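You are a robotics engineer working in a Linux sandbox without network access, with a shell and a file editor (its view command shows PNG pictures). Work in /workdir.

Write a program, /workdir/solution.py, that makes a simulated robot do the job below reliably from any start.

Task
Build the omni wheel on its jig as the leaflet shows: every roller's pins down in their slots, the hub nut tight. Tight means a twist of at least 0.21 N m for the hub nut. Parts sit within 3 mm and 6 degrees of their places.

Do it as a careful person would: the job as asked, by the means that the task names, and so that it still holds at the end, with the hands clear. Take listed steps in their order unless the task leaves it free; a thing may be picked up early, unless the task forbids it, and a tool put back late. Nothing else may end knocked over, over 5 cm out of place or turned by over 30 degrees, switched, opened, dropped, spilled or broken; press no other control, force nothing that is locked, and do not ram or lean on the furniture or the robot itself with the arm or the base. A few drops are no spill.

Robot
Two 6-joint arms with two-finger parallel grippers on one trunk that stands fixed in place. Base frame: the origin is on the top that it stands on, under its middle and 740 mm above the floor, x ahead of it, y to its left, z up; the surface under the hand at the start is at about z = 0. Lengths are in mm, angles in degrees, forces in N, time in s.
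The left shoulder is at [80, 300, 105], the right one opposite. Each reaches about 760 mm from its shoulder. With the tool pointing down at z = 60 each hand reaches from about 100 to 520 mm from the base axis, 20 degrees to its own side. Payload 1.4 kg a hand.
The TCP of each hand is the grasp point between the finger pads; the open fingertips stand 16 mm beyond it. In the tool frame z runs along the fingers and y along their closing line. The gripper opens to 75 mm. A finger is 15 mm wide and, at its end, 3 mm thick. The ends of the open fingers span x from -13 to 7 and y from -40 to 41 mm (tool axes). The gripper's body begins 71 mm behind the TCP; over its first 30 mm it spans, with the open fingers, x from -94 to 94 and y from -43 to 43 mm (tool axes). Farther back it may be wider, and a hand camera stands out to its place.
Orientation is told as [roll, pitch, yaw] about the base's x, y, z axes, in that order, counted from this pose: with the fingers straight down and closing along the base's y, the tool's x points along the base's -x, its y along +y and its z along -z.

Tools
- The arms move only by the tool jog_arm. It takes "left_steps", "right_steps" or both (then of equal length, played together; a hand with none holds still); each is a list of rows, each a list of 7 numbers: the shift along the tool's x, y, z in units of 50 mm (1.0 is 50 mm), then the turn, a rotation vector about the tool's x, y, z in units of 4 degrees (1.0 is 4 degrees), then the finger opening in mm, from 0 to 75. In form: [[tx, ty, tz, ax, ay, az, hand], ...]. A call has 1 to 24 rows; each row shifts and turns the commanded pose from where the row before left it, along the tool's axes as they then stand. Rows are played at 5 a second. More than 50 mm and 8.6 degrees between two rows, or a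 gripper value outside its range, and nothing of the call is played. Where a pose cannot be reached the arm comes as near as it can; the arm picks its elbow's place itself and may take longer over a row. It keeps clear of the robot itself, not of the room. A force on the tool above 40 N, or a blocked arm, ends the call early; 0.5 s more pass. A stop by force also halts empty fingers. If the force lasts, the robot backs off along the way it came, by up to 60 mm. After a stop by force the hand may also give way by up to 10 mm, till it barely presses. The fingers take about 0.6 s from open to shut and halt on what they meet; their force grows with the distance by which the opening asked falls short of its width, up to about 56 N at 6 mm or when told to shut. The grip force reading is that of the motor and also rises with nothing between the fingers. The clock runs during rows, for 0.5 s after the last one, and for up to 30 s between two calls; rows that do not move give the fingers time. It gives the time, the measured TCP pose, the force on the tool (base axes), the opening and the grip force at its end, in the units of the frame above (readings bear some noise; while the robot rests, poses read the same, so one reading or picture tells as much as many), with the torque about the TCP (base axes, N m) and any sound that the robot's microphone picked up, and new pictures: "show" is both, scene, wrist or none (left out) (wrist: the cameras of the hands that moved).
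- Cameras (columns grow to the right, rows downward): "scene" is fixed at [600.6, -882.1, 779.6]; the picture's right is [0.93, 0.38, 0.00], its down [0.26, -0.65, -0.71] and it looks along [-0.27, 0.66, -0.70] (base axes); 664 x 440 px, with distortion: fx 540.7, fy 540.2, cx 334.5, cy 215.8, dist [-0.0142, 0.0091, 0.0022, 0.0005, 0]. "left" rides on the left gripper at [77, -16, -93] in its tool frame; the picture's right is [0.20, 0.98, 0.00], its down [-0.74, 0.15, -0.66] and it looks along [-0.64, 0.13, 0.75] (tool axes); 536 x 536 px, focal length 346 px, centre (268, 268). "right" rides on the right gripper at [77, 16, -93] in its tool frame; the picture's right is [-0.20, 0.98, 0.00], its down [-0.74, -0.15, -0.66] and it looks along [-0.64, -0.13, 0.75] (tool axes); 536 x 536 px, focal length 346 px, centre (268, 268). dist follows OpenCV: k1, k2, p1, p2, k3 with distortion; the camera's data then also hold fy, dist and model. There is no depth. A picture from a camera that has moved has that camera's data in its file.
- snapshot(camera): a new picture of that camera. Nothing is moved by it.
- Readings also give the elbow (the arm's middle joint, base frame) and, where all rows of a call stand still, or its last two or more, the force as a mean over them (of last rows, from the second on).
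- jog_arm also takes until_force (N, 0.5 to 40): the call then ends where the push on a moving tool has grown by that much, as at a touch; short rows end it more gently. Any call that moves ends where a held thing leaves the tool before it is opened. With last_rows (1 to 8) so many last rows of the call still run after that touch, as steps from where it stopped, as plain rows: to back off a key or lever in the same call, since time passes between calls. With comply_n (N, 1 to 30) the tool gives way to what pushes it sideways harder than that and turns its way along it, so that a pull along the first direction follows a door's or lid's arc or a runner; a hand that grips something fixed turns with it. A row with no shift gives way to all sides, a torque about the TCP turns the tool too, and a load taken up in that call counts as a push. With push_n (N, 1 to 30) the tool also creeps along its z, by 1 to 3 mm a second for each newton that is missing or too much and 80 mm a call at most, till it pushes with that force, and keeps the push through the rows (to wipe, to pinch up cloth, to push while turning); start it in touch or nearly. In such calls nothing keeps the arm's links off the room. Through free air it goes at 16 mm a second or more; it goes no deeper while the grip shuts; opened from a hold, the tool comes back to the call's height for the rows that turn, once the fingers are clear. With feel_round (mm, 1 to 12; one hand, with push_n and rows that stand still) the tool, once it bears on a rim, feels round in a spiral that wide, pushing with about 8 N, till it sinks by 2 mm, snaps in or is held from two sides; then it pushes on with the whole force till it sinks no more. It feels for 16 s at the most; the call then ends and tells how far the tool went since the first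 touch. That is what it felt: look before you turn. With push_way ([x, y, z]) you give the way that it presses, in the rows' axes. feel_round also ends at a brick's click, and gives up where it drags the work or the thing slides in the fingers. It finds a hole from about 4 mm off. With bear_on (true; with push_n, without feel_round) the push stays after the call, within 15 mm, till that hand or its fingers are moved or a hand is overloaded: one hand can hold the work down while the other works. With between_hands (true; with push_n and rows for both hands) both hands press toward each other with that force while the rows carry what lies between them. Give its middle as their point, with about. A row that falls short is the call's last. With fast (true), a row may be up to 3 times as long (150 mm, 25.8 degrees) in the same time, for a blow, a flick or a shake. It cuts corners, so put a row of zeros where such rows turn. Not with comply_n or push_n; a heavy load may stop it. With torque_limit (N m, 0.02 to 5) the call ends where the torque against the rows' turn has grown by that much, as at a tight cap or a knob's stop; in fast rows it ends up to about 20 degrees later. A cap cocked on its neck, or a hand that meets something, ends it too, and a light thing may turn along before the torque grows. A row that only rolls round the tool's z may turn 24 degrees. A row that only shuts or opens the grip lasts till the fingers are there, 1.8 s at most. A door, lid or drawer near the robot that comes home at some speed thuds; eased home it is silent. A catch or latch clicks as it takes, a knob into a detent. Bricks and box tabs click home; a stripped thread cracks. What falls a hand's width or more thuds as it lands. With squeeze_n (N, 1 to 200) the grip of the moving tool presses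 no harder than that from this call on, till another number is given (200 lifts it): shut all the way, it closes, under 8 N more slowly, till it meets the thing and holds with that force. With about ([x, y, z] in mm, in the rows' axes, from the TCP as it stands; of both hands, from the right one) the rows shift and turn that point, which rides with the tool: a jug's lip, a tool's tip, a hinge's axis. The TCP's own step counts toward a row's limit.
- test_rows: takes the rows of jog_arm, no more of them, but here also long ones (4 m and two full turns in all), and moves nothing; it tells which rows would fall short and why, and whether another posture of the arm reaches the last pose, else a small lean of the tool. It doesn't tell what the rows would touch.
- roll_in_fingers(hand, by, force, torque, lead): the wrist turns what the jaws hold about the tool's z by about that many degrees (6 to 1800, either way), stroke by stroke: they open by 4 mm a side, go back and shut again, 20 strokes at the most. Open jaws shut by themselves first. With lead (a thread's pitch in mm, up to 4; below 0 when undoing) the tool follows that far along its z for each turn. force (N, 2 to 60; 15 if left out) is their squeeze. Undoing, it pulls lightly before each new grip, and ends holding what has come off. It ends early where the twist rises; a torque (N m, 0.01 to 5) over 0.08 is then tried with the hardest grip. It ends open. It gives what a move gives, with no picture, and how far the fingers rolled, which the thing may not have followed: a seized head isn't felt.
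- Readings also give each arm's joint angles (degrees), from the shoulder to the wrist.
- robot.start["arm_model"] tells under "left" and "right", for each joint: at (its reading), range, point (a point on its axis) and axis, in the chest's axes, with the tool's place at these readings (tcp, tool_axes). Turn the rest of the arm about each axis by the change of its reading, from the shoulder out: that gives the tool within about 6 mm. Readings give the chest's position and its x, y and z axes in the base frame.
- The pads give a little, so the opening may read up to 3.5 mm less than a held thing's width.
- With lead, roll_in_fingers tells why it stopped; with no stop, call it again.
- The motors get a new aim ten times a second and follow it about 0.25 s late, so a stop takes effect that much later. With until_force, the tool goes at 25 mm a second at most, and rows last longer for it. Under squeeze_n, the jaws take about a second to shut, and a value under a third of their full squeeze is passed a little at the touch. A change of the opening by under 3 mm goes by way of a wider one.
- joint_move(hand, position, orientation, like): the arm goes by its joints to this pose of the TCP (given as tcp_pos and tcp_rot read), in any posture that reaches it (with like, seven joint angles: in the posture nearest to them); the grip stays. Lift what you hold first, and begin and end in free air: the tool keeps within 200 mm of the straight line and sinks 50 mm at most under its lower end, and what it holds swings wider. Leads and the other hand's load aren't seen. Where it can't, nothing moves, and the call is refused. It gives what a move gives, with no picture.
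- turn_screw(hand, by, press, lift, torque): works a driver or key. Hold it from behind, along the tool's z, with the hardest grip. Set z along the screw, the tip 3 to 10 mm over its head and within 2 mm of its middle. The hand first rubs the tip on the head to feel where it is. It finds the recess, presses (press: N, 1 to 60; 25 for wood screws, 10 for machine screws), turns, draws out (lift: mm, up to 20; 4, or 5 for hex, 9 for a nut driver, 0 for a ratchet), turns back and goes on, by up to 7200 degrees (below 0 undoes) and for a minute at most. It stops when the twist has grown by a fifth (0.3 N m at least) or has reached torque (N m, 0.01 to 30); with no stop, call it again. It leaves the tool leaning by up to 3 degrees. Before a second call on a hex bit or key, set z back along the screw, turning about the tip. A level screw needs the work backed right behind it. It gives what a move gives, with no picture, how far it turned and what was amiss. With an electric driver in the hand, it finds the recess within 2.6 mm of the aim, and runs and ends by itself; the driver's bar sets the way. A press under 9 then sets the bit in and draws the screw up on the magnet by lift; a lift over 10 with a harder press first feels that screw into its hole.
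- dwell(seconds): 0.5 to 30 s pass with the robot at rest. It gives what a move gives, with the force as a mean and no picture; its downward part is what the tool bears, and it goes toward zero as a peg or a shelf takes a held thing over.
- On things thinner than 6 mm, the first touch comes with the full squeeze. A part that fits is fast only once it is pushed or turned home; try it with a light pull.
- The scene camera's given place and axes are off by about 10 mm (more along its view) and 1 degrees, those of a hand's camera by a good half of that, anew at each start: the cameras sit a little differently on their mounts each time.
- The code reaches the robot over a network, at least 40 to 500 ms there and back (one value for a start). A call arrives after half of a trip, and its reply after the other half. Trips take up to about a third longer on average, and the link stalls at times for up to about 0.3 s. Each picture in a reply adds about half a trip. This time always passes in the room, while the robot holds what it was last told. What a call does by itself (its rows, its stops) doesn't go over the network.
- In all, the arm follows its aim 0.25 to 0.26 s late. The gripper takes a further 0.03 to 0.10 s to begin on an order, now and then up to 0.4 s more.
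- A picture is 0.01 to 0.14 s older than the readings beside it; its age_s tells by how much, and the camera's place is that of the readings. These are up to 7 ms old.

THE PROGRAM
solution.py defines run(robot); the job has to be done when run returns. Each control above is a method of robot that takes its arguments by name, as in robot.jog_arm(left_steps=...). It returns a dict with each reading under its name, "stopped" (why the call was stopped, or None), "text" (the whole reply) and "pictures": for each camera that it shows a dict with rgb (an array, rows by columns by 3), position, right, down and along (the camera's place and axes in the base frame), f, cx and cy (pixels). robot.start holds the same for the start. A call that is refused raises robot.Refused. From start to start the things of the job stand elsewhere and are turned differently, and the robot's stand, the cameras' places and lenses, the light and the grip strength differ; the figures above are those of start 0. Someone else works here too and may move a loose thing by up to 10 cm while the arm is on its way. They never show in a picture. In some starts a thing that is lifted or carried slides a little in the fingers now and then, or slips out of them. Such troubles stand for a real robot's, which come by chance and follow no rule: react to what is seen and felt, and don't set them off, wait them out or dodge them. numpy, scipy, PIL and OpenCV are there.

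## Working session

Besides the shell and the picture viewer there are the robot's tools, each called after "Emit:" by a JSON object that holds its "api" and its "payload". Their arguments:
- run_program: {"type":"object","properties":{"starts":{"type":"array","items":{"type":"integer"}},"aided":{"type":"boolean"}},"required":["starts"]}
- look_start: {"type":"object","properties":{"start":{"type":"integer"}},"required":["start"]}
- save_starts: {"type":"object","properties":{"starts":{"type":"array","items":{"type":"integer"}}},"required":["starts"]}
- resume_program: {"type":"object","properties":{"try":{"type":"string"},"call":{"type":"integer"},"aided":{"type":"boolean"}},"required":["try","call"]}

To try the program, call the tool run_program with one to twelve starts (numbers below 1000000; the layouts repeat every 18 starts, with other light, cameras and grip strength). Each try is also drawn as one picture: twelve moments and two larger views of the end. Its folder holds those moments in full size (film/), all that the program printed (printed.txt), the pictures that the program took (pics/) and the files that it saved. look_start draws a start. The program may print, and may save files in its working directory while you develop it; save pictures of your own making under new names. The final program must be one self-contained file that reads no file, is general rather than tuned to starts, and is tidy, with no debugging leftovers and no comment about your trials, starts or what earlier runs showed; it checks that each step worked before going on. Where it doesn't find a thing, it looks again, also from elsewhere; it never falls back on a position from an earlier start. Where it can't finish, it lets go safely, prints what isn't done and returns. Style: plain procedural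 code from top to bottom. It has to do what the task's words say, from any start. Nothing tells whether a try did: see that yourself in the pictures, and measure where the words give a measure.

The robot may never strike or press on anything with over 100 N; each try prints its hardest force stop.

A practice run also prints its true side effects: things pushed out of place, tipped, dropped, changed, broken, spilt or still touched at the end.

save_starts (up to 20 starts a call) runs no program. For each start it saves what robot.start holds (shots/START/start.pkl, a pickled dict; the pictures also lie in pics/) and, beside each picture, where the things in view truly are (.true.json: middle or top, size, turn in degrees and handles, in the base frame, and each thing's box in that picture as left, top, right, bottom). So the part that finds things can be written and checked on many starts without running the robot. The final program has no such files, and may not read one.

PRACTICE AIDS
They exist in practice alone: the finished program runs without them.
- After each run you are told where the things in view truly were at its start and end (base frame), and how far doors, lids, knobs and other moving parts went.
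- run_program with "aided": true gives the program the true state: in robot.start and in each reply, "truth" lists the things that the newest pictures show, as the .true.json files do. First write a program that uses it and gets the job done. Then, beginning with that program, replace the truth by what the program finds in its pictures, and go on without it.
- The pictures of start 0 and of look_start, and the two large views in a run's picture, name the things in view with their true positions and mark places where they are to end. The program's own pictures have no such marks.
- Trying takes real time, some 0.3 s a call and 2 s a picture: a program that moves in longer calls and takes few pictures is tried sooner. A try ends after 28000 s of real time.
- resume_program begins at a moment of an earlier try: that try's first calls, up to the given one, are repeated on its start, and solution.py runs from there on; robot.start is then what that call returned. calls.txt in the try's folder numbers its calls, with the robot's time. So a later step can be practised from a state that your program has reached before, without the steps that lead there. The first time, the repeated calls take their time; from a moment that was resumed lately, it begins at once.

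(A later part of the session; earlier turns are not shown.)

```bash
cd /workdir; sed -n 300,600p src/g_job.py
```

```text
        target, point, miss = measure(robot, hand, slot)
        goal = target @ shift(0, 0, height)
        if WORLD['seen by'] != hand and tries_left < 5:
            return None
        if not tries_left:
            break
        if WORLD['seen by'] != hand:
            move(robot, hand, shift(0, 0, 12) @ tool_now(hand))
        elif abs(miss[2] - height) > 5 or np.hypot(*miss[:2]) > 6 or np.hypot(*miss[3:5]) > 2.5:
            move(robot, hand, goal @ inverse(point))
        elif abs(miss[2] - height) > 2:
            glide(robot, hand, [solve(hand, goal, point, SHOULDER_AND_WRIST)], shake=TREMOR)
        elif np.hypot(*miss[:2]) > tolerance or abs(miss[5]) > min(2 * tolerance, 1.4):
            glide(robot, hand, [solve(hand, goal, point, WRIST)], shake=TREMOR)
        else:
            break
    return (target, point, miss) if np.hypot(*miss[:2]) < 3 else None


def sink(robot, hand, slot, sight, height, limit):
    """Lowers the load to this height. Gives the last measurement, or None if it stays above the limit."""
    for wiggle in (1, 1.5, 2)[:2 if height else 3]:
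        target, point, miss = sight
        goal = target @ shift(0, 0, height - wiggle + (height > 0))
        way = straight(hand, goal @ inverse(point), 6) if miss[2] - height > 12 else [solve(hand, goal, point, SHOULDER_AND_WRIST)]
        glide(robot, hand, way, shake=TREMOR * wiggle, touch=True)
        log('  sink', height, wiggle)  #DBG
        if not holding(hand):
            break
        sight = measure(robot, hand, slot, bare=False)
        if sight[2][2] < (limit if height or wiggle > 1 else 2.2):
            return sight
    return None


def descent(hand, kind, slot):
    """The stages of a load's way down: height and tolerance for lining up, the heights to sink to with their limits, the nudges."""
    if kind == 'roller':
        return [(15.5, 0.5, [(7, 10.5), (0, 4)], shift(ARM[hand]['lead'] + np.array([0, 0.7, -0.7, 1.4, -1.4, 0.35, -0.35]), 0, 0))]
    tip, step = SHAFT_TOP - slot[2, 3], SHAFT_STEP - slot[2, 3]
    if kind == 'nut':
        return [(tip + 4, 0.4, [(tip - 4.5, tip - 2), (THREAD_START, THREAD_START + 4)], shift(*0.7 * NUDGES.T, 0))]
    onto_shaft = [(tip - 10, tip - 5)] + [(step - 4, step - 1)] * (kind == 'middle')
    return [(tip + 4, 0.8, onto_shaft, shift(*NUDGES.T, 0)), (11, 1.3, [(0, 2.2)], turn(2, NUDGES[:, 0] + NUDGES[:, 1] / 2))]


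def mount(robot, hand, slot):
    """Lowers the load onto its place on the wheel and lets go. What does not go down is laid aside."""
    kind = ARM[hand]['held']['kind']
    spin = carry_over(robot, hand, WORLD['wheel'] @ slot)
    if spin is None:
        return put_aside(robot, hand)
    slot, WORLD['seen by'] = slot @ turn(2, heading(spin)), None
    ARM[hand]['held']['unrolled'] = inverse(spin) @ turn(2, heading(spin))
    for clear, tolerance, heights, nudges in descent(hand, kind, slot):
        for nudge in nudges:
            log(' line up', clear, to_step(nudge))  #DBG
            sight = line_up(robot, hand, slot @ nudge, clear, tolerance)
            for height, limit in heights:
                sight = sight and sink(robot, hand, slot @ nudge if height or kind == 'roller' else slot, sight, height, limit)
            if sight or not holding(hand) or WORLD['seen by'] is None:
                break
        if not sight:
            if holding(hand):
                shun(hand, WORLD['wheel'] @ slot @ inverse(ARM[hand]['held']['pose']))
            return put_aside(robot, hand)
    if kind == 'roller':
        ARM[hand]['lead'] = (ARM[hand]['lead'] + nudge[0, 3]) / 2
    let_go(robot, hand, loose=False)
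    return True


def fill_layer(robot, layer):
    """Lays rollers into the five pairs of slots, until a look at the whole wheel shows all of them down."""
    for _ in range(24):
        empty = [k for k in range(5) if (layer, k) not in WORLD['seated']]
        strays = [t for t in WORLD['loose'] if t['kind'] == 'roller' and t['sure'] and on_wheel(t['pose']) and t['pose'][2, 3] > JIG_TOP]
        if not empty and not strays:
            return
        checkpoint(robot, f'roller{layer}{5 - len(empty)}')  #DBG
        fetched = fetch(robot, 'roller', [seat(layer, k) for k in empty or [0]], [seat(1, k) for k in range(5 - 5 * layer)])
        if fetched and not empty:
            put_aside(robot, fetched[0])
        elif fetched:
            hand, k = fetched[0], empty[fetched[1]]
            view = mount(robot, hand, seat(layer, k)) and look(robot, hand)
            seated = view and see_wheel(view) is not None and roller_is_seated(view, seat(layer, k))
            if seated:
                WORLD['seated'].append((layer, k))
            if not seated or len(empty) == 1:
                check_rollers(robot)
    raise RuntimeError('the rollers do not go down into their slots')


def add_part(robot, kind):
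    """Sets a plate or the nut onto the shaft. Tells whether it is in its place."""
    for _ in range(8):
        checkpoint(robot, kind)  #DBG
        fetched = fetch(robot, kind, [PLACES[kind]])
        if fetched:
            mount(robot, fetched[0], PLACES[kind])
            if check_part(robot, fetched[0], kind):
                WORLD['loose'] = [thing for thing in WORLD['loose'] if thing['kind'] != kind]
                return True
            if not any(thing['kind'] == kind and thing['sure'] for thing in WORLD['loose']):
                break
    return False


# ---------------------------------------------------------------- the nut

TWIST = 0.45              # N m to be read at rest: well over the 0.21 asked for, as the reading bears friction


def nut_height(robot, hand, guess):
    """How far above the cover the nut sits on the shaft, or None."""
    view = look(robot, hand)
    place = PLACES['nut'] @ shift(0, 0, guess)
    wheel = see_wheel(view, [('nut', WORLD['last seen'] @ place)])
    pose = None if wheel is None else fit_shape(view, 'nut', wheel @ place)
    log('nut', true('hub nut'), None if wheel is None else to_step(wheel))  #DBG
    return (inverse(wheel @ PLACES['nut']) @ pose)[2, 3] if is_in_place('nut', pose) else None


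def twist(hand, nut):
    """The torque, in N m, with which the hand turns the nut clockwise."""
    lever = (tool_now(hand) - nut)[:3, 3] / 1000
    return (ARM[hand]['torque'] + np.cross(lever, ARM[hand]['force']))[2]


def run_down(robot, hand, nut, poses, nearly_down):
    """Turns the gripped nut through these poses of the tool. Tells whether it resisted.

    Nearly down, the twist is read at rest every few degrees, lest the fingers slide off.
    """
    if nearly_down:
        pieces = [poses[k:k + 2] for k in range(0, len(poses), 2)]
        return any(not glide(robot, hand, along(hand, piece), touch=True) or twist(hand, nut) > 0.15 for piece in pieces)
    return not glide(robot, hand, along(hand, poses), touch=True, torque_limit=0.15) or twist(hand, nut) > 0.15


def pull_tight(robot, hand, nut, hold):
    """Turns the gripped nut on in small steps. Gives the greatest twist that was read."""
    most = 0
    for angle in range(4, 41, 4):
        if not glide(robot, hand, along(hand, nut @ shift(0, 0, -1.5) @ turn(2, [-angle]) @ inverse(hold)), touch=True):
            break
        most = max(most, twist(hand, nut))
        log('  twist', angle, twist(hand, nut), heading(inverse(nut) @ tool_now(hand) @ hold), ARM[hand]['opening'])  #DBG
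        if most > TWIST or (angle >= 12 and most < 0.09):
            break
    return most


def tighten_nut(robot):
    """Runs the nut down stroke by stroke and pulls it tight. Gives the twist that was read."""
    checkpoint(robot, 'tighten')  #DBG
    thing = {'kind': 'nut', 'pose': WORLD['wheel'] @ PLACES['nut'] @ shift(0, 0, THREAD_START), 'sure': True, 'failed': 0}
    WORLD['loose'].append(thing)
    hand, hold, first, span = plan_strokes(thing)
    log('strokes', hand, to_step(hold), first, span)  #DBG
    prepare(robot, hand)
    slot, angles = PLACES['nut'] @ turn(2, first), np.linspace(0, span, int(span / 7.5) + 2)
    strokes = along(hand, WORLD['wheel'] @ slot @ turn(2, -angles) @ inverse(hold))
    park(robot, OTHER[hand], sum((arm_solids(hand, posture) for posture in strokes[::4]), []))
    hover = WORLD['wheel'] @ slot @ shift(0, 0, THREAD_START) @ inverse(hold) @ shift(0, 0, -28)
    if span < 24 or not travel(robot, hand, posture_for(hand, hover), STROKE_OPENING):
        raise RuntimeError('there is no room to turn the nut')
    height, press, drift, snug, unseen = THREAD_START, 1.5, None, False, 0
    for _ in range(int(3600 / span) + 12):
        seen = nut_height(robot, hand, height)
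        unseen = unseen + 1 if seen is None else 0
        if unseen > 3:
            break
        if seen is not None:
            press, height = (min(press + 0.5, 4) if seen > height - 0.15 and seen > 2 else 1.5), seen
        wheel = WORLD['last seen']
        nut = level(wheel @ slot, (wheel @ slot)[2, 3] + height)
        if np.linalg.norm((tool_now(hand) @ hold - nut)[:3, 3]) > 6:
            move(robot, hand, nut @ inverse(hold))
        settle_on(robot, hand, nut, hold, 1.2, 2)
        set_grip(robot, hand, 0, squeeze_n=200 if snug else 35)
        log('regrip', to_step(inverse(nut) @ tool_now(hand) @ hold), ARM[hand]['opening'])  #DBG
        ARM[hand]['held'] = {'kind': 'nut', 'pose': hold}
        poses = shift(*np.outer(np.zeros(3) if drift is None else drift, angles / span)) @ nut @ turn(2, -angles) @ inverse(hold)
        gripped = 25 < ARM[hand]['opening'] < 32
        if gripped and snug:
            reached = pull_tight(robot, hand, nut, hold)
            if reached > TWIST and height < 1.5:
                let_go(robot, hand, loose=False)
                return reached
            if reached > TWIST:     # it binds before it is down: ease it back
                glide(robot, hand, along(hand, nut @ turn(2, [0, 6, 12]) @ inverse(hold)), touch=True)
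            snug = reached > 0.12
        elif gripped:
            snug = run_down(robot, hand, nut, shift(0, 0, -press) @ poses[1:], height < 1.7)
            log('turned', snug, twist(hand, nut), ARM[hand]['opening'], to_step(inverse(nut) @ tool_now(hand) @ hold))  #DBG
        set_grip(robot, hand, STROKE_OPENING, 3)
        ARM[hand]['held'] = None
        step = np.abs((poses - tool_now(hand))[:, :3, :3]).sum((1, 2)).argmin()
        if drift is None and step == len(poses) - 1 and nut_height(robot, hand, height) is not None:
            drift = ((WORLD['last seen'] - wheel) @ [0, 0, JIG_TOP, 1])[:3]
        glide(robot, hand, along(hand, poses[max(step - 1, 0)::-1]))
    move(robot, hand, tool_now(hand) @ shift(0, 0, -28))
    raise RuntimeError('the nut does not get tight')


# ---------------------------------------------------------------- the job

def set_up(robot):
    """Reads the start, finds each hand's camera on its mount and the leaflet, and lifts the hands."""
    start, scene = robot.start, robot.start['pictures']['scene']
    WORLD.update({'leaflet': None, 'wheel': None, 'seen by': None, 'stage': 'hub', 'seated': [], 'loose': [], 'cradles': [],
                  'edges': {}, 'gain': colour_gain(scene), 'scene_fix': np.eye(4), 'camera': np.array(scene['position'], float)})
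    for hand in HANDS:
        ARM[hand] = {'offset': np.zeros(6), 'shift': np.zeros(3), 'grip': 75.0, 'held': None, 'parked': False, 'shunned': [], 'lead': LEAD}
    note(start)
    for hand in HANDS:
        picture, arm = start['pictures'][hand], ARM[hand]
        arm['gain'] = colour_gain(picture)
        arm['eye'], _ = find_eye(make_view(picture, arm['gain'], camera_pose(picture)), read_pose(start, hand), arm['opening'])
        take_aim(start, hand)
    WORLD['leaflet'] = find_leaflet(scene_view(scene))
    for hand in HANDS:
        glide(robot, hand, [raised(hand, posture_now(hand), 175)])


def add_layer(robot, layer, plate):
    """Five rollers and the plate over them. If the plate does not go down, the rollers are checked again."""
    for _ in range(4):
        fill_layer(robot, layer)
        if add_part(robot, plate):
            WORLD['stage'] = plate
            return
        check_rollers(robot)
    raise RuntimeError(f'the {NAMES[plate]} does not go down')


def build(robot):
    set_up(robot)
    find_wheel(robot)
    add_layer(robot, 0, 'middle')
    add_layer(robot, 1, 'cover')
    if not any(add_part(robot, 'nut') for _ in range(4)):
        raise RuntimeError('the nut does not go onto the shaft')
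    return tighten_nut(robot)


def withdraw(robot, hand):
    """Lays down what the hand may still hold and folds the arm away."""
    held = ARM[hand]['held']
    try:
        if held is not None and 'from' in held:
            put_aside(robot, hand)
        elif held is not None:
            let_go(robot, hand)
        park(robot, hand)
    except (RuntimeError, robot.Refused) as trouble:
        print(f'The {hand} hand stays where it is: {trouble}.')


def run(robot):
    try:
        print(f'The wheel is built; the nut took a twist of {build(robot):.2f} N m.')
    except Exception as trouble:
        import traceback; log('TROUBLE', traceback.format_exc())  #DBG
        plates = {'hub': 'both plates', 'middle': 'the cover plate', 'cover': 'no plate'}[WORLD.get('stage', 'hub')]
        print(f"Not finished: {trouble}. Still to mount: {10 - len(WORLD.get('seated', []))} rollers and {plates}; the nut is not tight.")
    for hand in HANDS:
        withdraw(robot, hand)
```

```bash
cd /workdir; cat src/f_plan.py
```

```text
# ---------------------------------------------------------------- choosing grips

WIDTH = {'roller': 2 * BARREL, 'middle': 26.0, 'cover': 34.8, 'nut': 2 * NUT_RADIUS}
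SQUEEZE = {'roller': 30, 'middle': 35, 'cover': 30, 'nut': 25}
STROKE_OPENING, PINCH_OPENING = 42, 50
RIGHTING = {15: 0, 45: 6, 97: 25, 180: 60}     # tilts at which a toppled nut may be set down, and a cost for each
AWKWARD = 14              # a cost above which a thing had better be set down on the way and taken anew


def toppled(thing):
    return thing['kind'] == 'nut' and lean(thing['pose']) > 45


def holds(thing):
    """Ways to hold a thing: its poses in the tool's frame, and a cost for each."""
    kind = thing['kind']
    if toppled(thing):      # across its rim from any side, or else by its two faces
        slant, height = grid(np.arange(-180, 180, 5), (NUT_MIDDLE, 4.5))
        across = shift(1, 0, 10.5) @ DOWN @ turn(1, slant) @ shift(0, 0, -height)
        by_faces = shift(1, 0, 10.5) @ turn(0, [90, -90]) @ shift(0, 0, -NUT_HEIGHT / 2)
        return np.vstack([across, by_faces]), np.r_[NUT_MIDDLE - height, 6, 6]
    if kind == 'roller':
        slant, shallow = grid(np.arange(-10, 46, 5), (0, 1))
        return shift(-1, 0, 10 + 3 * shallow) @ DOWN @ turn(1, slant), np.abs(slant) / 5 + 8 * shallow
    slant, spin = grid(np.arange(0, 56, 5), np.arange(0, 72, 12) if kind != 'nut' else [0])
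    floor = {'middle': MIDDLE_FACE + 1, 'cover': 10.3, 'nut': 3.5}[kind]
    x = 1 + slant / 15
    height = floor + (7 - x) * np.sin(np.radians(slant)) + 5 * np.cos(np.radians(slant))
    return shift(x, 0, 11) @ DOWN @ turn(1, slant) @ shift(0, 0, -height) @ turn(2, spin), slant / 5


def spins(kind):
    """The turns that leave a thing as it is, and a cost for each."""
    if kind == 'roller':
        yaw, roll = grid((0, 180), np.arange(-36, 37, 4))
        return turn(2, yaw) @ turn(0, roll), np.abs(roll) / 6
    yaw = np.arange(0, 360, 12.0 if kind == 'nut' else 72.0)
    return turn(2, yaw), np.zeros(len(yaw))


def shun(hand, tool):
    """Notes a pose of the tool at which something went wrong."""
    ARM[hand]['shunned'].append(posture_for(hand, tool))
    log('SHUN', hand, ARM[hand]['shunned'][-1])  #DBG


def shunned(hand, postures):
    """A cost for being near such poses."""
    return sum(np.maximum(24 - 1.5 * effort(postures - posture), 0) for posture in ARM[hand]['shunned'])


def grip_costs(hand, kind, place, held, rise, opening, but=None):
    """For each hold and each turn of a thing at a place: the tool's pose and how awkward it is.

    The hand has to get there, to rise from there and to draw back along its fingers.
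    """
    turns, turn_cost = spins(kind)
    tools = place @ turns[None] @ inverse(held)[:, None]
    askew = np.abs(tools[..., 2, 1]) * (kind == 'nut')
    ok = (tools[..., 2, 2] < 0) & (askew < 0.3)
    stations = posture_for(hand, np.array([tools[ok], shift(0, 0, rise) @ tools[ok], tools[ok] @ shift(0, 0, -28)]))
    room = slack(hand, stations).min(0)
    ok[ok], postures, room = room > 1, stations[0][room > 1], room[room > 1]
    cost = np.full(ok.shape, np.inf)
    if ok.any():
        body, fingers = (gap.min(1) for gap in gaps(hand, postures, opening, standing_solids(but)))
        cost[ok] = (2.5 * np.maximum(4 - fingers, 0) ** 2 + 0.1 * np.maximum(16 - body, 0) ** 2 + 0.8 * np.maximum(6 - room, 0) ** 2
                    + np.abs(postures[:, 4]) / 15 + shunned(hand, postures) + np.where((fingers < 0.3) | (body < 3), np.inf, 0))
    return tools, cost + turn_cost + 30 * askew


def take_costs(hand, thing, but=None):
    kind = thing['kind']
    held, hold_cost = holds(thing)
    tools, cost = grip_costs(hand, kind, resting(thing), held, put_rise(kind, thing['pose']), WIDTH[kind] + 8, but or thing)
    return tools, cost + hold_cost[:, None]


def in_holder(pose):
    return any(apart(cradle, pose) < 10 for cradle in WORLD['cradles'])


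def lies_flat(thing):
    return lean(thing['pose']) < (18 if thing['kind'] == 'nut' and not on_wheel(thing['pose']) else 7)


def grounded(pose):
    """A nut's pose, raised or lowered till it touches the bench."""
    return shift(0, 0, -carry(pose, NUT_RIMS)[:, 2].min()) @ pose


def resting(thing):
    """A loose thing's pose with the errors of tilt and height taken out, if it lies flat."""
    pose = thing['pose']
    if toppled(thing):
        return grounded(pose) if abs((pose - grounded(pose))[2, 3]) < 12 else pose
    if thing['kind'] != 'roller':
        return level(pose, 0) if lies_flat(thing) and abs(pose[2, 3]) < 12 else shift(0, 0, max(-pose[2, 3], 0)) @ pose
    if lies_flat(thing) and not on_wheel(pose):
        return level(pose, IN_HOLDER if in_holder(pose) else BARREL)
    return shift(0, 0, max(BARREL + 3 - pose[2, 3], 0)) @ upright(pose, np.array([0, 0, 1.0]))


def upright(pose, up):
    """A roller's pose turned about its axis so that its z is as near this direction as can be."""
    out = pose.copy()
    out[:3, 1] = unit(np.cross(up, pose[:3, 0]))
    out[:3, 2] = np.cross(pose[:3, 0], out[:3, 1])
    return out


def put_rise(kind, place):
    """How far straight above a place a thing is free to be carried."""
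    return SHAFT_TOP + 6 - place[2, 3] if kind != 'roller' and on_wheel(place) else 22


def put_costs(hand, kind, place, held, but=None):
    """As grip_costs, for laying a thing down. A plate held at a slant would hide the wheel from the camera."""
    tools, cost = grip_costs(hand, kind, place, held, put_rise(kind, place), WIDTH[kind] + 6, but)
    blind = kind in ('middle', 'cover') and on_wheel(place)
    return tools, cost + blind * np.clip(2.5 * (167 - lean(held)), 0, 35)[:, None]


def transfer_costs(things, places, but=None):
    """How awkward it is to bring each thing to each place, with each hand and hold."""
    kind = things[0]['kind']
    held = holds(things[0])[0]
    costs = np.full((len(things), len(places), len(HANDS), len(held)), np.inf)
    for side, hand in enumerate(HANDS):
        takes = np.array([take_costs(hand, thing, but)[1].min(1) + 8 * thing['failed'] for thing in things])
        if np.isfinite(takes).any():
            puts = np.array([put_costs(hand, kind, place, held, but)[1].min(1) for place in places])
            costs[:, :, side] = takes[:, None] + puts + 2 * ARM[hand]['parked']
    return costs


def bare_spots(kind):
    """Places where the fixed camera shows bare bench, with room to set down a thing of this kind."""
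    view, radius = WORLD['scene'], RIM if kind in ('middle', 'cover') else 25
    points = at_height(np.stack(grid(np.arange(40, 561, 36), np.arange(-640, 641, 36)), 1), 0)
    reach = np.min([np.linalg.norm(points[:, :2] - BASE[hand], axis=1) for hand in HANDS], 0)
    room = distances(points[:, None] + [0, 0, 10], np.array([radius]), standing_solids())[:, 1:].min(1)
    spots = []
    for point in points[(reach > 170) & (reach < 470) & (room > 22)]:
        patch = at_height(np.vstack([ring(radius + 25, 16), ring(radius / 2, 6)]) + point[:2], 0)
        if (in_sight(view, patch) * sample(view['bench'], project(view, patch))[0]).min() > 0.4:
            spots.append(shift(*point))
    spots = sorted(spots, key=lambda spot: apart(spot, WORLD['wheel']))[:48]
    if kind == 'roller':
        return [spot @ shift(0, 0, BARREL) @ turn(2, yaw) for spot in spots[::2] for yaw in (0, 60, 120)]
    return spots


def hooks(hand, thing):
    """Poses of the tool that get hold of a thing too far to take, their headings, and a cost for each.

    A plate is pinched by the head of a spoke; behind anything else go the shut fingertips.
    """
    kind, pose = thing['kind'], resting(thing)
    if kind in ('middle', 'cover'):
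        yaw, skew, slant = grid(np.arange(0, 360, 72), (-14, -7, 0, 7, 14), np.arange(24, 56, 2))
        head = pose @ turn(2, yaw) @ shift(-55.5, 0, 13 if kind == 'middle' else 2) @ turn(2, skew)
        tools = head @ shift(3, 0, 0) @ turn(1, -slant) @ DOWN @ shift(-7, 0, -FINGERTIP)
        return tools, heading(pose) + yaw + skew, slant + np.abs(skew) / 3
    yaw, roll, slant, beyond = grid(np.arange(-30, 31, 10), (-85, 85), np.arange(39, 64, 3), np.arange(20, 33, 4))
    ahead = shift(*pose[:2, 3], 0) @ turn(2, azimuth(hand, pose[:3, 3]) + yaw)
    tools = ahead @ shift(beyond, 0, 8) @ turn(1, -slant) @ DOWN @ turn(2, roll) @ shift(4, 0, -FINGERTIP)
    return tools, azimuth(hand, pose[:3, 3]) + yaw, slant - 2 * beyond + np.abs(yaw) / 5


def plan_pull(thing, short):
    """The hand, the tool's pose and the shift that draw a far thing nearer, or None. The arm may fall so far short."""
    solids, plans, is_plate = standing_solids(thing), [], thing['kind'] in ('middle', 'cover')
    for hand in HANDS:
        tools, headings, cost = hooks(hand, thing)
        reached = shift(*-short * turn(2, headings)[:, :3, 0].T) @ tools
        for aside, length in zip(*grid(np.array([0, -12, 12]) * (1 + is_plate), (100, 70))):
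            pulls, afterwards = shift(*-length * turn(2, headings + aside)[:, :3, 0].T), {}
            stations = posture_for(hand, np.array([reached, pulls @ tools, shift(0, 0, 14 * (not is_plate)) @ reached]))
            for k in np.flatnonzero(slack(hand, stations).min(0) > 3):
                track = at_height(thing['pose'][:2, 3] + np.outer((0.5, 1), pulls[k, :2, 3]), 8)
                clear = distances(track[None], np.full(2, RIM if is_plate else 22), solids)[0, 1:].min()
                body, fingers = gaps(hand, stations[:2, k], PINCH_OPENING * is_plate, solids)
                room = min(body[:, 0].min(), body[:, 1:].min(), fingers[:, 1:].min(), clear)
                if room > 0:
                    if headings[k] not in afterwards:
                        afterwards[headings[k]] = min(take_costs(hand, dict(thing, pose=pulls[k] @ thing['pose']), thing)[1].min(), 40)
                    total = cost[k] + abs(aside) / 3 + afterwards[headings[k]] + 0.1 * max(18 - room, 0) ** 2 + shunned(hand, stations[0, k])
                    plans.append((total, hand, tools[k], pulls[k]))
    log('pulls', len(plans), min([p[0] for p in plans] + [999]))  #DBG
    return min(plans, key=lambda plan: plan[0])[1:] if plans else None


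def plan_strokes(nut):
    """The hand and the hold that turn the nut best, the yaw at which a stroke begins and how far it goes."""
    held, hold_cost = holds(nut)
    plans = []
    for hand in HANDS:
        costs = grip_costs(hand, 'nut', WORLD['wheel'] @ PLACES['nut'], held, THREAD_START + 4, STROKE_OPENING, nut)[1]
        for hold, extra, cost in zip(held, hold_cost, costs):
            easy, step = np.tile(cost[::-1] < 12, 2), 360 / len(cost)
            runs = [np.argmin(np.r_[easy[k:k + len(cost)], False]) for k in range(len(cost))]
            span = min(step * (max(runs) - 1), 192)
            first = 360 - step * (np.argmax(runs) + 1 + (max(runs) - 1 - span / step) // 2)
            plans.append((span - 8 * extra + 30 * (hand == WORLD['seen by']), hand, hold, first, span))
    return max(plans, key=lambda plan: plan[0])[1:]
```

```bash
cd /workdir; cat src/e_look.py
```

```text
# ---------------------------------------------------------------- looking

def look(robot, hand):
    return hand_view(robot.snapshot(camera=hand)['pictures'][hand], hand)


def look_at(robot, hand, point, distance=210, roll=None):
    """Brings a hand's camera over a point and gives its view, or None."""
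    park(robot, OTHER[hand])
    eye = ARM[hand]['eye']
    ray = eye[:3, :3] @ unit(np.array([0, -0.42, 1]))
    spin, tilt, far = grid(np.arange(-108, 109, 18), np.arange(-24, 65, 8), distance * np.array([1, 1.25, 1.6]))
    turns = turn(2, azimuth(hand, point)) @ turn(1, -tilt) @ DOWN @ turn(2, spin)
    postures = posture_for(hand, shift(*point) @ turns @ shift(*-(eye[:3, 3] + ray * far[:, None]).T))
    cost = np.degrees(np.arccos(-(turns[:, :3, :3] @ ray)[:, 2])) + 40 * (far / distance - 1)
    cost += 0.1 * np.abs(postures - posture_now(hand)).max(1) if roll is None else 0.6 * np.abs(spin - roll)
    order = np.argsort(cost)
    order = order[slack(hand, postures[order]) > 4][:150]
    if len(order):
        body, fingers = gaps(hand, postures[order], 75, obstacles(hand))
        free = (np.minimum(body, fingers).min(1) > 22) & (fingers[:, 0] > (45 if WORLD['wheel'] is not None else 59))
        for k in order[free][:6]:
            if not behind((tool_at(hand, postures[k]) @ eye)[:3, 3], np.array([point], float), room_solids())[0]:
                if travel(robot, hand, postures[k]):
                    return look(robot, hand)
    return None


def nearer_hands(point):
    return sorted(HANDS, key=lambda hand: abs(np.linalg.norm(np.subtract(point[:2], BASE[hand])) - 300))


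def rate_shape(view, kind, guess, screens=(), tilt=3):
    """How well the hub, a plate or the nut fits near a guess, and its pose; None for that if it does not."""
    outline, best = shape_outline(view, kind, screens), (0.6, None)
    sigma = [10, 10, 10, tilt, tilt, 0.1 if kind == 'nut' else 6]
    for reach, yaws, spans in ((12, (0,), (4, 2, 2)), (36, (-4, 0, 4), (6, 4, 2, 2)), (60, (-8, -3, 3, 8), (8, 6, 4, 2, 2))):
        start = slide(view, outline, guess, reach, (0,) if kind == 'nut' else yaws)
        pose, share = fit(view, view['tones'], outline, guess, sigma, spans, start)
        count = len(drawn(view, pose, outline)[0])
        brass = sample(view['brass'], project(view, carry(pose, np.vstack([at_height(ring(9, 8), z) for z in (6, 14)])))).mean()
        if share > best[0] and (count > 40 and brass > 0.2 if kind == 'nut' else count > 120):
            best = share, pose
        if best[0] > 0.8:
            break
    sketch(view, pose if best[1] is None else best[1], outline, f'{kind} {share:.2f} {count} r{reach} ' + ('NONE' if best[1] is None else f'{best[0]:.2f}'))  #DBG
    return best


def fit_shape(view, kind, guess, screens=()):
    return rate_shape(view, kind, guess, screens)[1]


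def collar_evidence(view, pose):
    """By how many points the edges of the nut's collar that show in this pose outnumber those that fail to."""
    _, pixels, normals = drawn(view, pose, shape_outline(view, 'collar', [('nut', pose)]))
    if not len(pixels):
        return 0
    offsets, found = edge_offsets(view['tones'], pixels, normals, 2)
    return np.sum((found & (np.abs(offsets) < 1.2)) - 0.4)


def either_way_up(view, pose):
    """Of a nut's fit and that of the nut turned over, the one that has the collar on the right side."""
    over = pose @ shift(0, 0, 2 * NUT_MIDDLE) @ turn(0, 180)
    log('collar', lean(pose), collar_evidence(view, pose), collar_evidence(view, over))  #DBG
    return max((pose, over), key=lambda way: collar_evidence(view, way) + 5.5 * way[2, 2])


def brass_overlap(view, pose):
    """How well the nut's silhouette in this pose and the brass about it cover each other."""
    pixels = project(view, carry(pose, NUT_RIMS))
    inside, about = (cv2.fillConvexPoly(np.zeros_like(view['brass']), cv2.convexHull(np.int32(corners + 0.5)), 1) > 0
                     for corners in (pixels, 2 * pixels - pixels.mean(0)))
    return view['brass'][inside].sum() / (inside.sum() + view['brass'][about & ~inside].sum() + 1)


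def fit_loose_nut(view, place):
    """Pose of the nut that lies, any way up, with its middle about at this place; or None."""
    pose = fit_shape(view, 'nut', place @ shift(0, 0, -NUT_MIDDLE))
    if pose is None:
        yaw, tilt = grid(np.arange(0, 360, 10), (30, 60, 90, 120))
        middle = ray_to(view, project(view, place[None, :3, 3])[0], place[2, 3] + 5)
        guesses = shift(*middle) @ turn(2, yaw) @ turn(1, tilt) @ shift(0, 0, -NUT_MIDDLE)
        fits = [rate_shape(view, 'nut', guess, tilt=8) for guess in sorted(guesses, key=lambda guess: -brass_overlap(view, guess))[:8]]
        fits = [(share, pose) for share, pose in fits if share > 0.69 and abs(pose[2] @ [0, 0, NUT_MIDDLE, 1] - middle[2]) < 7]
        pose = max(fits, key=lambda found: found[0] + brass_overlap(view, found[1]))[1] if fits else None
    return None if pose is None else either_way_up(view, pose)


def fit_roller(view, guess, sigma, spans, bare=False):
    """Pose of a roller near a guess, and how well it fits. It is first drawn in by its colour, over these spans."""
    outline = roller_outline(view, bare)
    rough, _ = fit(view, view['warmth'], outline, guess, sigma, spans)
    pose, share = fit(view, view['tones'], outline, guess, sigma, (3, 2, 2), rough)
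    orange = sample(view['orange'], project(view, carry(pose, np.outer(np.arange(-8, 9, 2), [1, 0, 0])))).mean()
    return pose, share * min(len(drawn(view, pose, outline)[0]) / 40, 1) * min(2 * orange, 1)


def or_propped(view, pose, share):
    """A lying roller's fit or, if that is poor, a better one with one of its ends propped up."""
    pitches = (-36, -18, 18, 36) if 0.2 < share < 0.8 else ()
    fits = [fit_roller(view, pose @ turn(1, pitch), [8, 8, 6, 0.1, 10, 10], (12, 8, 5, 3)) for pitch in pitches]
    return max([(pose, share)] + [found for found in fits if found[1] > share + 0.12], key=lambda found: found[1])


def see_wheel(view, screens=()):
    """Measures the wheel in a view. Gives its pose, or None."""
    place = PLACES[WORLD['stage']]
    pose = fit_shape(view, WORLD['stage'], WORLD['wheel'] @ place, screens)
    if pose is None:
        return None
    WORLD['last seen'], WORLD['seen by'] = pose @ inverse(place), view['hand']
    WORLD['wheel'] = level(WORLD['last seen'] @ shift(0, 0, JIG_TOP), 0)
    return WORLD['last seen']


def on_wheel(pose):
    return WORLD['wheel'] is not None and apart(pose, WORLD['wheel']) < RIM + 8


def fit_lying_roller(view, places):
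    """Pose of a roller that lies, turned any way, at one of these places; or None."""
    fits = [fit_roller(view, place @ turn(2, yaw), [8, 8, 6, 0.1, 15 if on_wheel(place) else 0.3, 30], (12, 8, 5, 3))
            for place in places for yaw in range(0, 180, 36)]
    pose, share = or_propped(view, *max(fits, key=lambda f: f[1]))
    sketch(view, pose, roller_outline(view), f'r{share:.2f}')  #DBG
    return pose if share > 0.7 else None


def scan(view, kinds):
    """Renews the list of loose things of these kinds from a view; the fixed camera's are only hints."""
    eye, sure = view['pose'][:3, 3], view['hand'] is not None
    centre, reach = (ray_to(view, (268, 130), 0), 220) if sure else ((380, 0), 620)
    for kind in kinds:
        found = []
        if kind in ('middle', 'cover'):
            places = [pose for _, pose in find_plates(view, kind, centre, reach) if not on_wheel(pose)][:2]
            places = [fit_shape(view, kind, pose) if sure else pose for pose in places]
            found = [pose for pose in places if pose is not None][:1]
        for place in find_blobs(view, kind) if kind in ('roller', 'nut') else []:
            part_of_wheel = WORLD['seated'] and behind(eye, place[None, :3, 3], [post(WORLD['wheel'], RIM + 4, 38, 90)])[0]
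            if part_of_wheel or (sure and np.linalg.norm(place[:3, 3] - eye) > 420):
                continue
            if sure and kind == 'nut':
                place = fit_loose_nut(view, place)
            elif sure:
                place = fit_lying_roller(view, [place])
            if place is not None and -14 < place[2, 3] < 32:
                found.append(place if sure else level(place, IN_HOLDER * (kind == 'roller')))
        merge(view, kind, found)


def in_row(roller, pose):
    """Whether a place is in the same holder as a roller."""
    return (np.abs((inverse(roller) @ pose)[:2, 3]) < [8, 200]).all()


def merge(view, kind, found):
    """Puts what a view showed of one kind in place of what was known of it there."""
    sure, kept = view['hand'] is not None, []
    for thing in WORLD['loose']:
        if thing['kind'] == kind and not (thing['sure'] and on_wheel(thing['pose'])):
            near = [pose for pose in found if apart(pose, thing['pose']) < (22 if kind == 'roller' else 35)]
            if near and thing['sure'] and not sure:
                found = [pose for pose in found if pose is not near[0]]
            else:
                points = at_height(ring(20, 6) + thing['pose'][:2, 3], 14)
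                close = not sure or np.linalg.norm(points[0] - view['pose'][:3, 3]) < 330
                if near or (found and sure and kind != 'roller') or (close and in_sight(view, points).all()):
                    continue
        kept.append(thing)
    WORLD['loose'] = kept + [{'kind': kind, 'pose': pose, 'sure': sure, 'failed': 0} for pose in found]
    if sure and kind == 'roller':
        for pose in found:
            others = [cradle for cradle in WORLD['cradles'] if apart(cradle, pose) > 38]
            if len(others) < len(WORLD['cradles']) or any(40 < apart(pose, other) < 52 and in_row(pose, other) for other in found):
                WORLD['cradles'] = others + [level(pose, 0)]


def survey(robot, kinds, elsewhere=False):
    """Parks the arms and looks over the bench with the fixed camera."""
    for hand in HANDS:
        park(robot, hand, elsewhere=elsewhere)
    view = WORLD['scene'] = scene_view(robot.snapshot(camera='scene')['pictures']['scene'])
    scan(view, kinds)
    return view


def sweep_spots(view):
    """Points that cover the bench, first those that the fixed camera cannot see and those near the middle."""
    x, y = grid(np.arange(-540, 541, 180), np.arange(-520, 0, 160))
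    spots = carry(WORLD['leaflet'], np.c_[x, y + 0, np.full(len(x), 15)])
    spots = np.vstack([spots, carry(WORLD['leaflet'], np.array([[x, 50, 15] for x in (-500, -320, 320, 500)], float))])
    hidden = np.array([1 - in_sight(view, at_height(ring(55, 12) + spot[:2], 30)).mean() for spot in spots])
    cost = np.linalg.norm(spots - carry(WORLD['leaflet'], np.array([[0, -200, 15.0]])), axis=1) - 250 * hidden
    reach = np.min([np.linalg.norm(spots[:, :2] - BASE[hand], axis=1) for hand in HANDS], 0)
    return [spots[k] for k in np.argsort(cost) if 120 < reach[k] < 780]


def find_wheel(robot):
    """Finds the hub on its jig, first with the fixed camera, else with the hands' cameras."""
    scene = survey(robot, ())
    WORLD['leaflet'] = find_leaflet(scene)
    hints = [pose for _, pose in find_plates(scene, 'hub', (380, 0), 620)]
    for spot in [pose[:3, 3] + [0, 0, 40] for pose in hints] + sweep_spots(scene):
        for hand in nearer_hands(spot):
            view = look_at(robot, hand, spot, 300)
            if view is not None:
                for _, place in find_plates(view, 'hub', spot, 220)[:2]:
                    pose = fit_shape(view, 'hub', place)
                    if pose is not None and abs(pose[2, 3]) < 25:
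                        WORLD['wheel'] = level(pose, 0)
                        calibrate(robot, hand, 30)
                        if hints and apart(hints[0], WORLD['wheel']) < 70:
                            rays = [[pose[:3, 3] + [0, 0, 45] - WORLD['camera']] for pose in (WORLD['wheel'], hints[0])]
                            fix = Rotation.align_vectors(*rays)[0].as_rotvec(degrees=True)
                            WORLD['scene_fix'] = shift(*WORLD['camera']) @ from_step(np.r_[0, 0, 0, fix]) @ shift(*-WORLD['camera'])
                            scene['pose'] = WORLD['scene_fix'] @ scene['pose']
                            WORLD['leaflet'] = find_leaflet(scene)
                        scan(scene, ('roller', 'middle', 'cover', 'nut'))
                        return calibrate(robot, OTHER[hand], 4)
                break
    raise RuntimeError('the hub was not found')


def calibrate(robot, hand, doubt):
    """Learns how far the arm is from its readings, by looking at the wheel, whose place is known within so many mm."""
    arm, wheel, sights = ARM[hand], WORLD['wheel'], []
    first = np.copysign(90, posture_now(hand)[5])
    for roll, distance in ((first, 260), (first, 170), (first / 3, 210), (-first / 3, 160), (-first, 190)):
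        view = look_at(robot, hand, WORLD['wheel'][:3, 3] + [0, 0, HUB_FACE], distance, roll)
        if view is not None and follow_wheel(view):
            sights.append((arm['motors'], inverse(view['tool']) @ WORLD['last seen'] @ shift(0, 0, HUB_FACE)))

    def misses(x):
        arm['offset'] = x[:6].copy()
        arm['shift'] = (tool_at(hand, READY) - tool_at(hand, READY + x[:6]))[:3, 3] + x[6:9]
        WORLD['wheel'] = wheel @ shift(x[9], x[10], 0) @ turn(2, x[11])
        face = inverse(WORLD['wheel'] @ shift(0, 0, HUB_FACE))
        errors = [to_step(face @ tool_at(hand, true_posture(hand, motors)) @ seen) / [1, 1, 1, 0.4, 0.4, 0.4] for motors, seen in sights]
        return np.concatenate(errors + [x / [0.4, 0.4, 0.6, 4, 3, 4, 1.5, 1.5, 1.5, doubt, doubt, doubt / 4]])

    misses(least_squares(misses, np.zeros(12), loss='soft_l1', f_scale=2).x)
    log('calib', hand, len(sights), arm['offset'], arm['shift'], to_step(WORLD['wheel']))  #DBG


def prepare(robot, hand):
    """Makes sure that the wheel's place is as this hand's own camera sees it."""
    if WORLD['seen by'] != hand:
        view = look_at(robot, hand, WORLD['wheel'][:3, 3] + [0, 0, HUB_FACE], 190)
        if view is not None:
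            follow_wheel(view)
    park(robot, OTHER[hand])


def views_of_wheel(robot):
    """Views of the wheel from above, one after the other, from several sides."""
    point = WORLD['wheel'][:3, 3] + [0, 0, HUB_FACE + 10]
    hand = WORLD['seen by'] or nearer_hands(point)[0]
    for distance, roll in ((190, None), (230, 0), (290, 60), (290, -60)):
        view = look_at(robot, hand, point, distance, roll)
        if view is not None:
            yield view


def follow_wheel(view):
    """Measures the wheel in a view, also if it has been shifted. Tells whether it could."""
    stage, before = WORLD['stage'], WORLD['wheel']
    if see_wheel(view) is not None:
        return True
    for pose in find_on_top(view, stage, before[:3, 3], PLACES[stage][2, 3], 130):
        turns = pose @ inverse(PLACES[stage]) @ turn(2, np.arange(0, 360, 72))
        WORLD['wheel'] = min(turns, key=lambda wheel: abs(heading(inverse(before) @ wheel)))
        if see_wheel(view) is not None:
            return True
    WORLD['wheel'] = before
    return False


def roller_is_seated(view, slot):
    """Whether the view shows a roller with both its pins down in these slots."""
    place = WORLD['last seen'] @ slot
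    pose, share = fit_roller(view, place, [0.6, 0.6, 5, 0.1, 6, 1.5], (8, 5, 3))
    miss = to_step(inverse(place) @ pose)
    sketch(view, pose, roller_outline(view), f's{share:.2f}')  #DBG
    log('SEATED', miss, share)  #DBG
    return share > 0.6 and miss[2] + 0.35 * abs(miss[4]) < 3 and abs(miss[1]) < 2


def find_strays(view, kind):
    """Poses of the rollers or the nut that lie on the wheel or under it without being in a place."""
    view['unexplained'] = np.ones_like(view['orange'])
    barrel = np.vstack([at_height(ring(BARREL + 1.5, 12), x) for x in (-BARREL_HALF - 1.5, BARREL_HALF + 1.5)])[:, ::-1]
    for layer, k in WORLD['seated'] if kind == 'roller' else []:
        pixels = project(view, carry(WORLD['last seen'] @ seat(layer, k), barrel))
        cv2.fillConvexPoly(view['unexplained'], cv2.convexHull(np.int32(pixels)), 0)
    face, found = {'hub': HUB_FACE, 'middle': HUB_FACE + MIDDLE_FACE, 'cover': HUB_FACE + MIDDLE_FACE + 8}[WORLD['stage']], []
    for patch in patches(view, kind, face):
        pixel = project(view, patch[None, :3, 3])[0]
        places = [place for place in (shift(*ray_to(view, pixel, z)) for z in (face + 11, face - 3, 19, face + 27)) if on_wheel(place)]
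        if places and kind == 'roller':
            found.append(fit_lying_roller(view, places))
        elif places:
            found.append(next((pose for pose in (fit_loose_nut(view, place) for place in places) if pose is not None), None))
    return [pose for pose in found if pose is not None and on_wheel(pose)]


def list_strays(kind, poses):
    """Puts these in place of the loose things of a kind that were known to be on the wheel."""
    WORLD['loose'] = [t for t in WORLD['loose'] if t['kind'] != kind or not (t['sure'] and on_wheel(t['pose']))]
    WORLD['loose'] += [{'kind': kind, 'pose': pose, 'sure': True, 'failed': 0} for pose in poses]
    log('STRAYS', kind, [to_step(inverse(WORLD['wheel']) @ pose) for pose in poses])  #DBG


def check_rollers(robot):
    """Looks which slots of the open layer hold a roller, and whether one lies about on the wheel."""
    layer, seated, seen = int(WORLD['stage'] == 'middle'), set(), 0
    expected = {place for place in WORLD['seated'] if place[0] == layer}
    for view in views_of_wheel(robot):
        if follow_wheel(view):
            seated |= {(layer, k) for k in range(5) if roller_is_seated(view, seat(layer, k))}
            WORLD['seated'] = [place for place in WORLD['seated'] if place[0] != layer] + sorted(seated)
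            list_strays('roller', find_strays(view, 'roller'))
            seen += 1
            if expected <= seated or seen == 2:
                return
    if not seen:
        raise RuntimeError('the wheel cannot be seen')


def part_on_wheel(view, kind):
    """Pose of a plate or the nut that lies on the wheel, or None."""
    place = WORLD['last seen'] @ PLACES[kind]
    if kind == 'nut':
        see_wheel(view)
        pose = fit_shape(view, kind, WORLD['last seen'] @ PLACES[kind] @ shift(0, 0, THREAD_START))
        return pose if pose is not None else next(iter(find_strays(view, kind)), None)
    for guess in [place] + find_on_top(view, kind, place[:3, 3], place[2, 3] + 7, 50):
        pose = fit_shape(view, kind, guess)
        if pose is not None and pose[2, 3] > place[2, 3] - 6:
            return pose
    return None


def is_in_place(kind, pose):
    """Whether a plate is down on its place, or the nut on the shaft."""
    if pose is None:
        return False
    miss = inverse(WORLD['last seen'] @ PLACES[kind]) @ pose
    log('IN PLACE', kind, to_step(miss))  #DBG
    if kind == 'nut':
        return apart(miss, np.eye(4)) < 4 and miss[2, 3] < THREAD_START + 5 and lean(miss) < 8
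    return apart(miss, np.eye(4)) < 8 and miss[2, 3] < 2.2 and lean(miss) < 2 and abs((heading(miss) + 36) % 72 - 36) < 6


def check_part(robot, hand, kind):
    """Whether a plate or the nut is in its place. If it lies on the wheel otherwise, it is listed as loose."""
    pose = part_on_wheel(look(robot, hand), kind)
    for _, view in zip(range(0 if is_in_place(kind, pose) else 2), views_of_wheel(robot)):
        again = part_on_wheel(view, kind)
        pose = pose if again is None else again
        if again is not None:
            break
    list_strays(kind, [] if pose is None or is_in_place(kind, pose) else [pose])
    return is_in_place(kind, pose)


def find_loose(robot, kind):
    """The loose things of a kind, each seen from close by. Searches if none is known."""
    def known():
        return [thing for thing in WORLD['loose'] if thing['kind'] == kind]

    def inspect(spot):
        for hand in nearer_hands(spot):
            view = look_at(robot, hand, spot, 230)
            if view is not None:
                return scan(view, (kind,))

    spots = None
    for attempt in range(40):
        while any(not thing['sure'] for thing in known()):
            hints = [thing for thing in known() if not thing['sure']]
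            group = [thing['pose'][:3, 3] for thing in hints if apart(thing['pose'], hints[0]['pose']) < 200]
            inspect(np.mean(group, 0) if len(group) > 2 and not hints[0]['failed'] else group[0])
            hints[0]['failed'] += 1
            WORLD['loose'] = [thing for thing in WORLD['loose'] if thing['sure'] or thing['failed'] < 2]
        if known():
            return known()
        if attempt in (0, 2):
            spots = sweep_spots(survey(robot, (kind,), elsewhere=attempt == 2))
        elif attempt == 1 and kind in ('roller', 'nut'):
            for view in views_of_wheel(robot):
                if follow_wheel(view):
                    list_strays(kind, find_strays(view, kind))
                if known():
                    break
        elif spots:
            inspect(spots.pop(0))
    raise RuntimeError(f'no loose {kind} was found')
```

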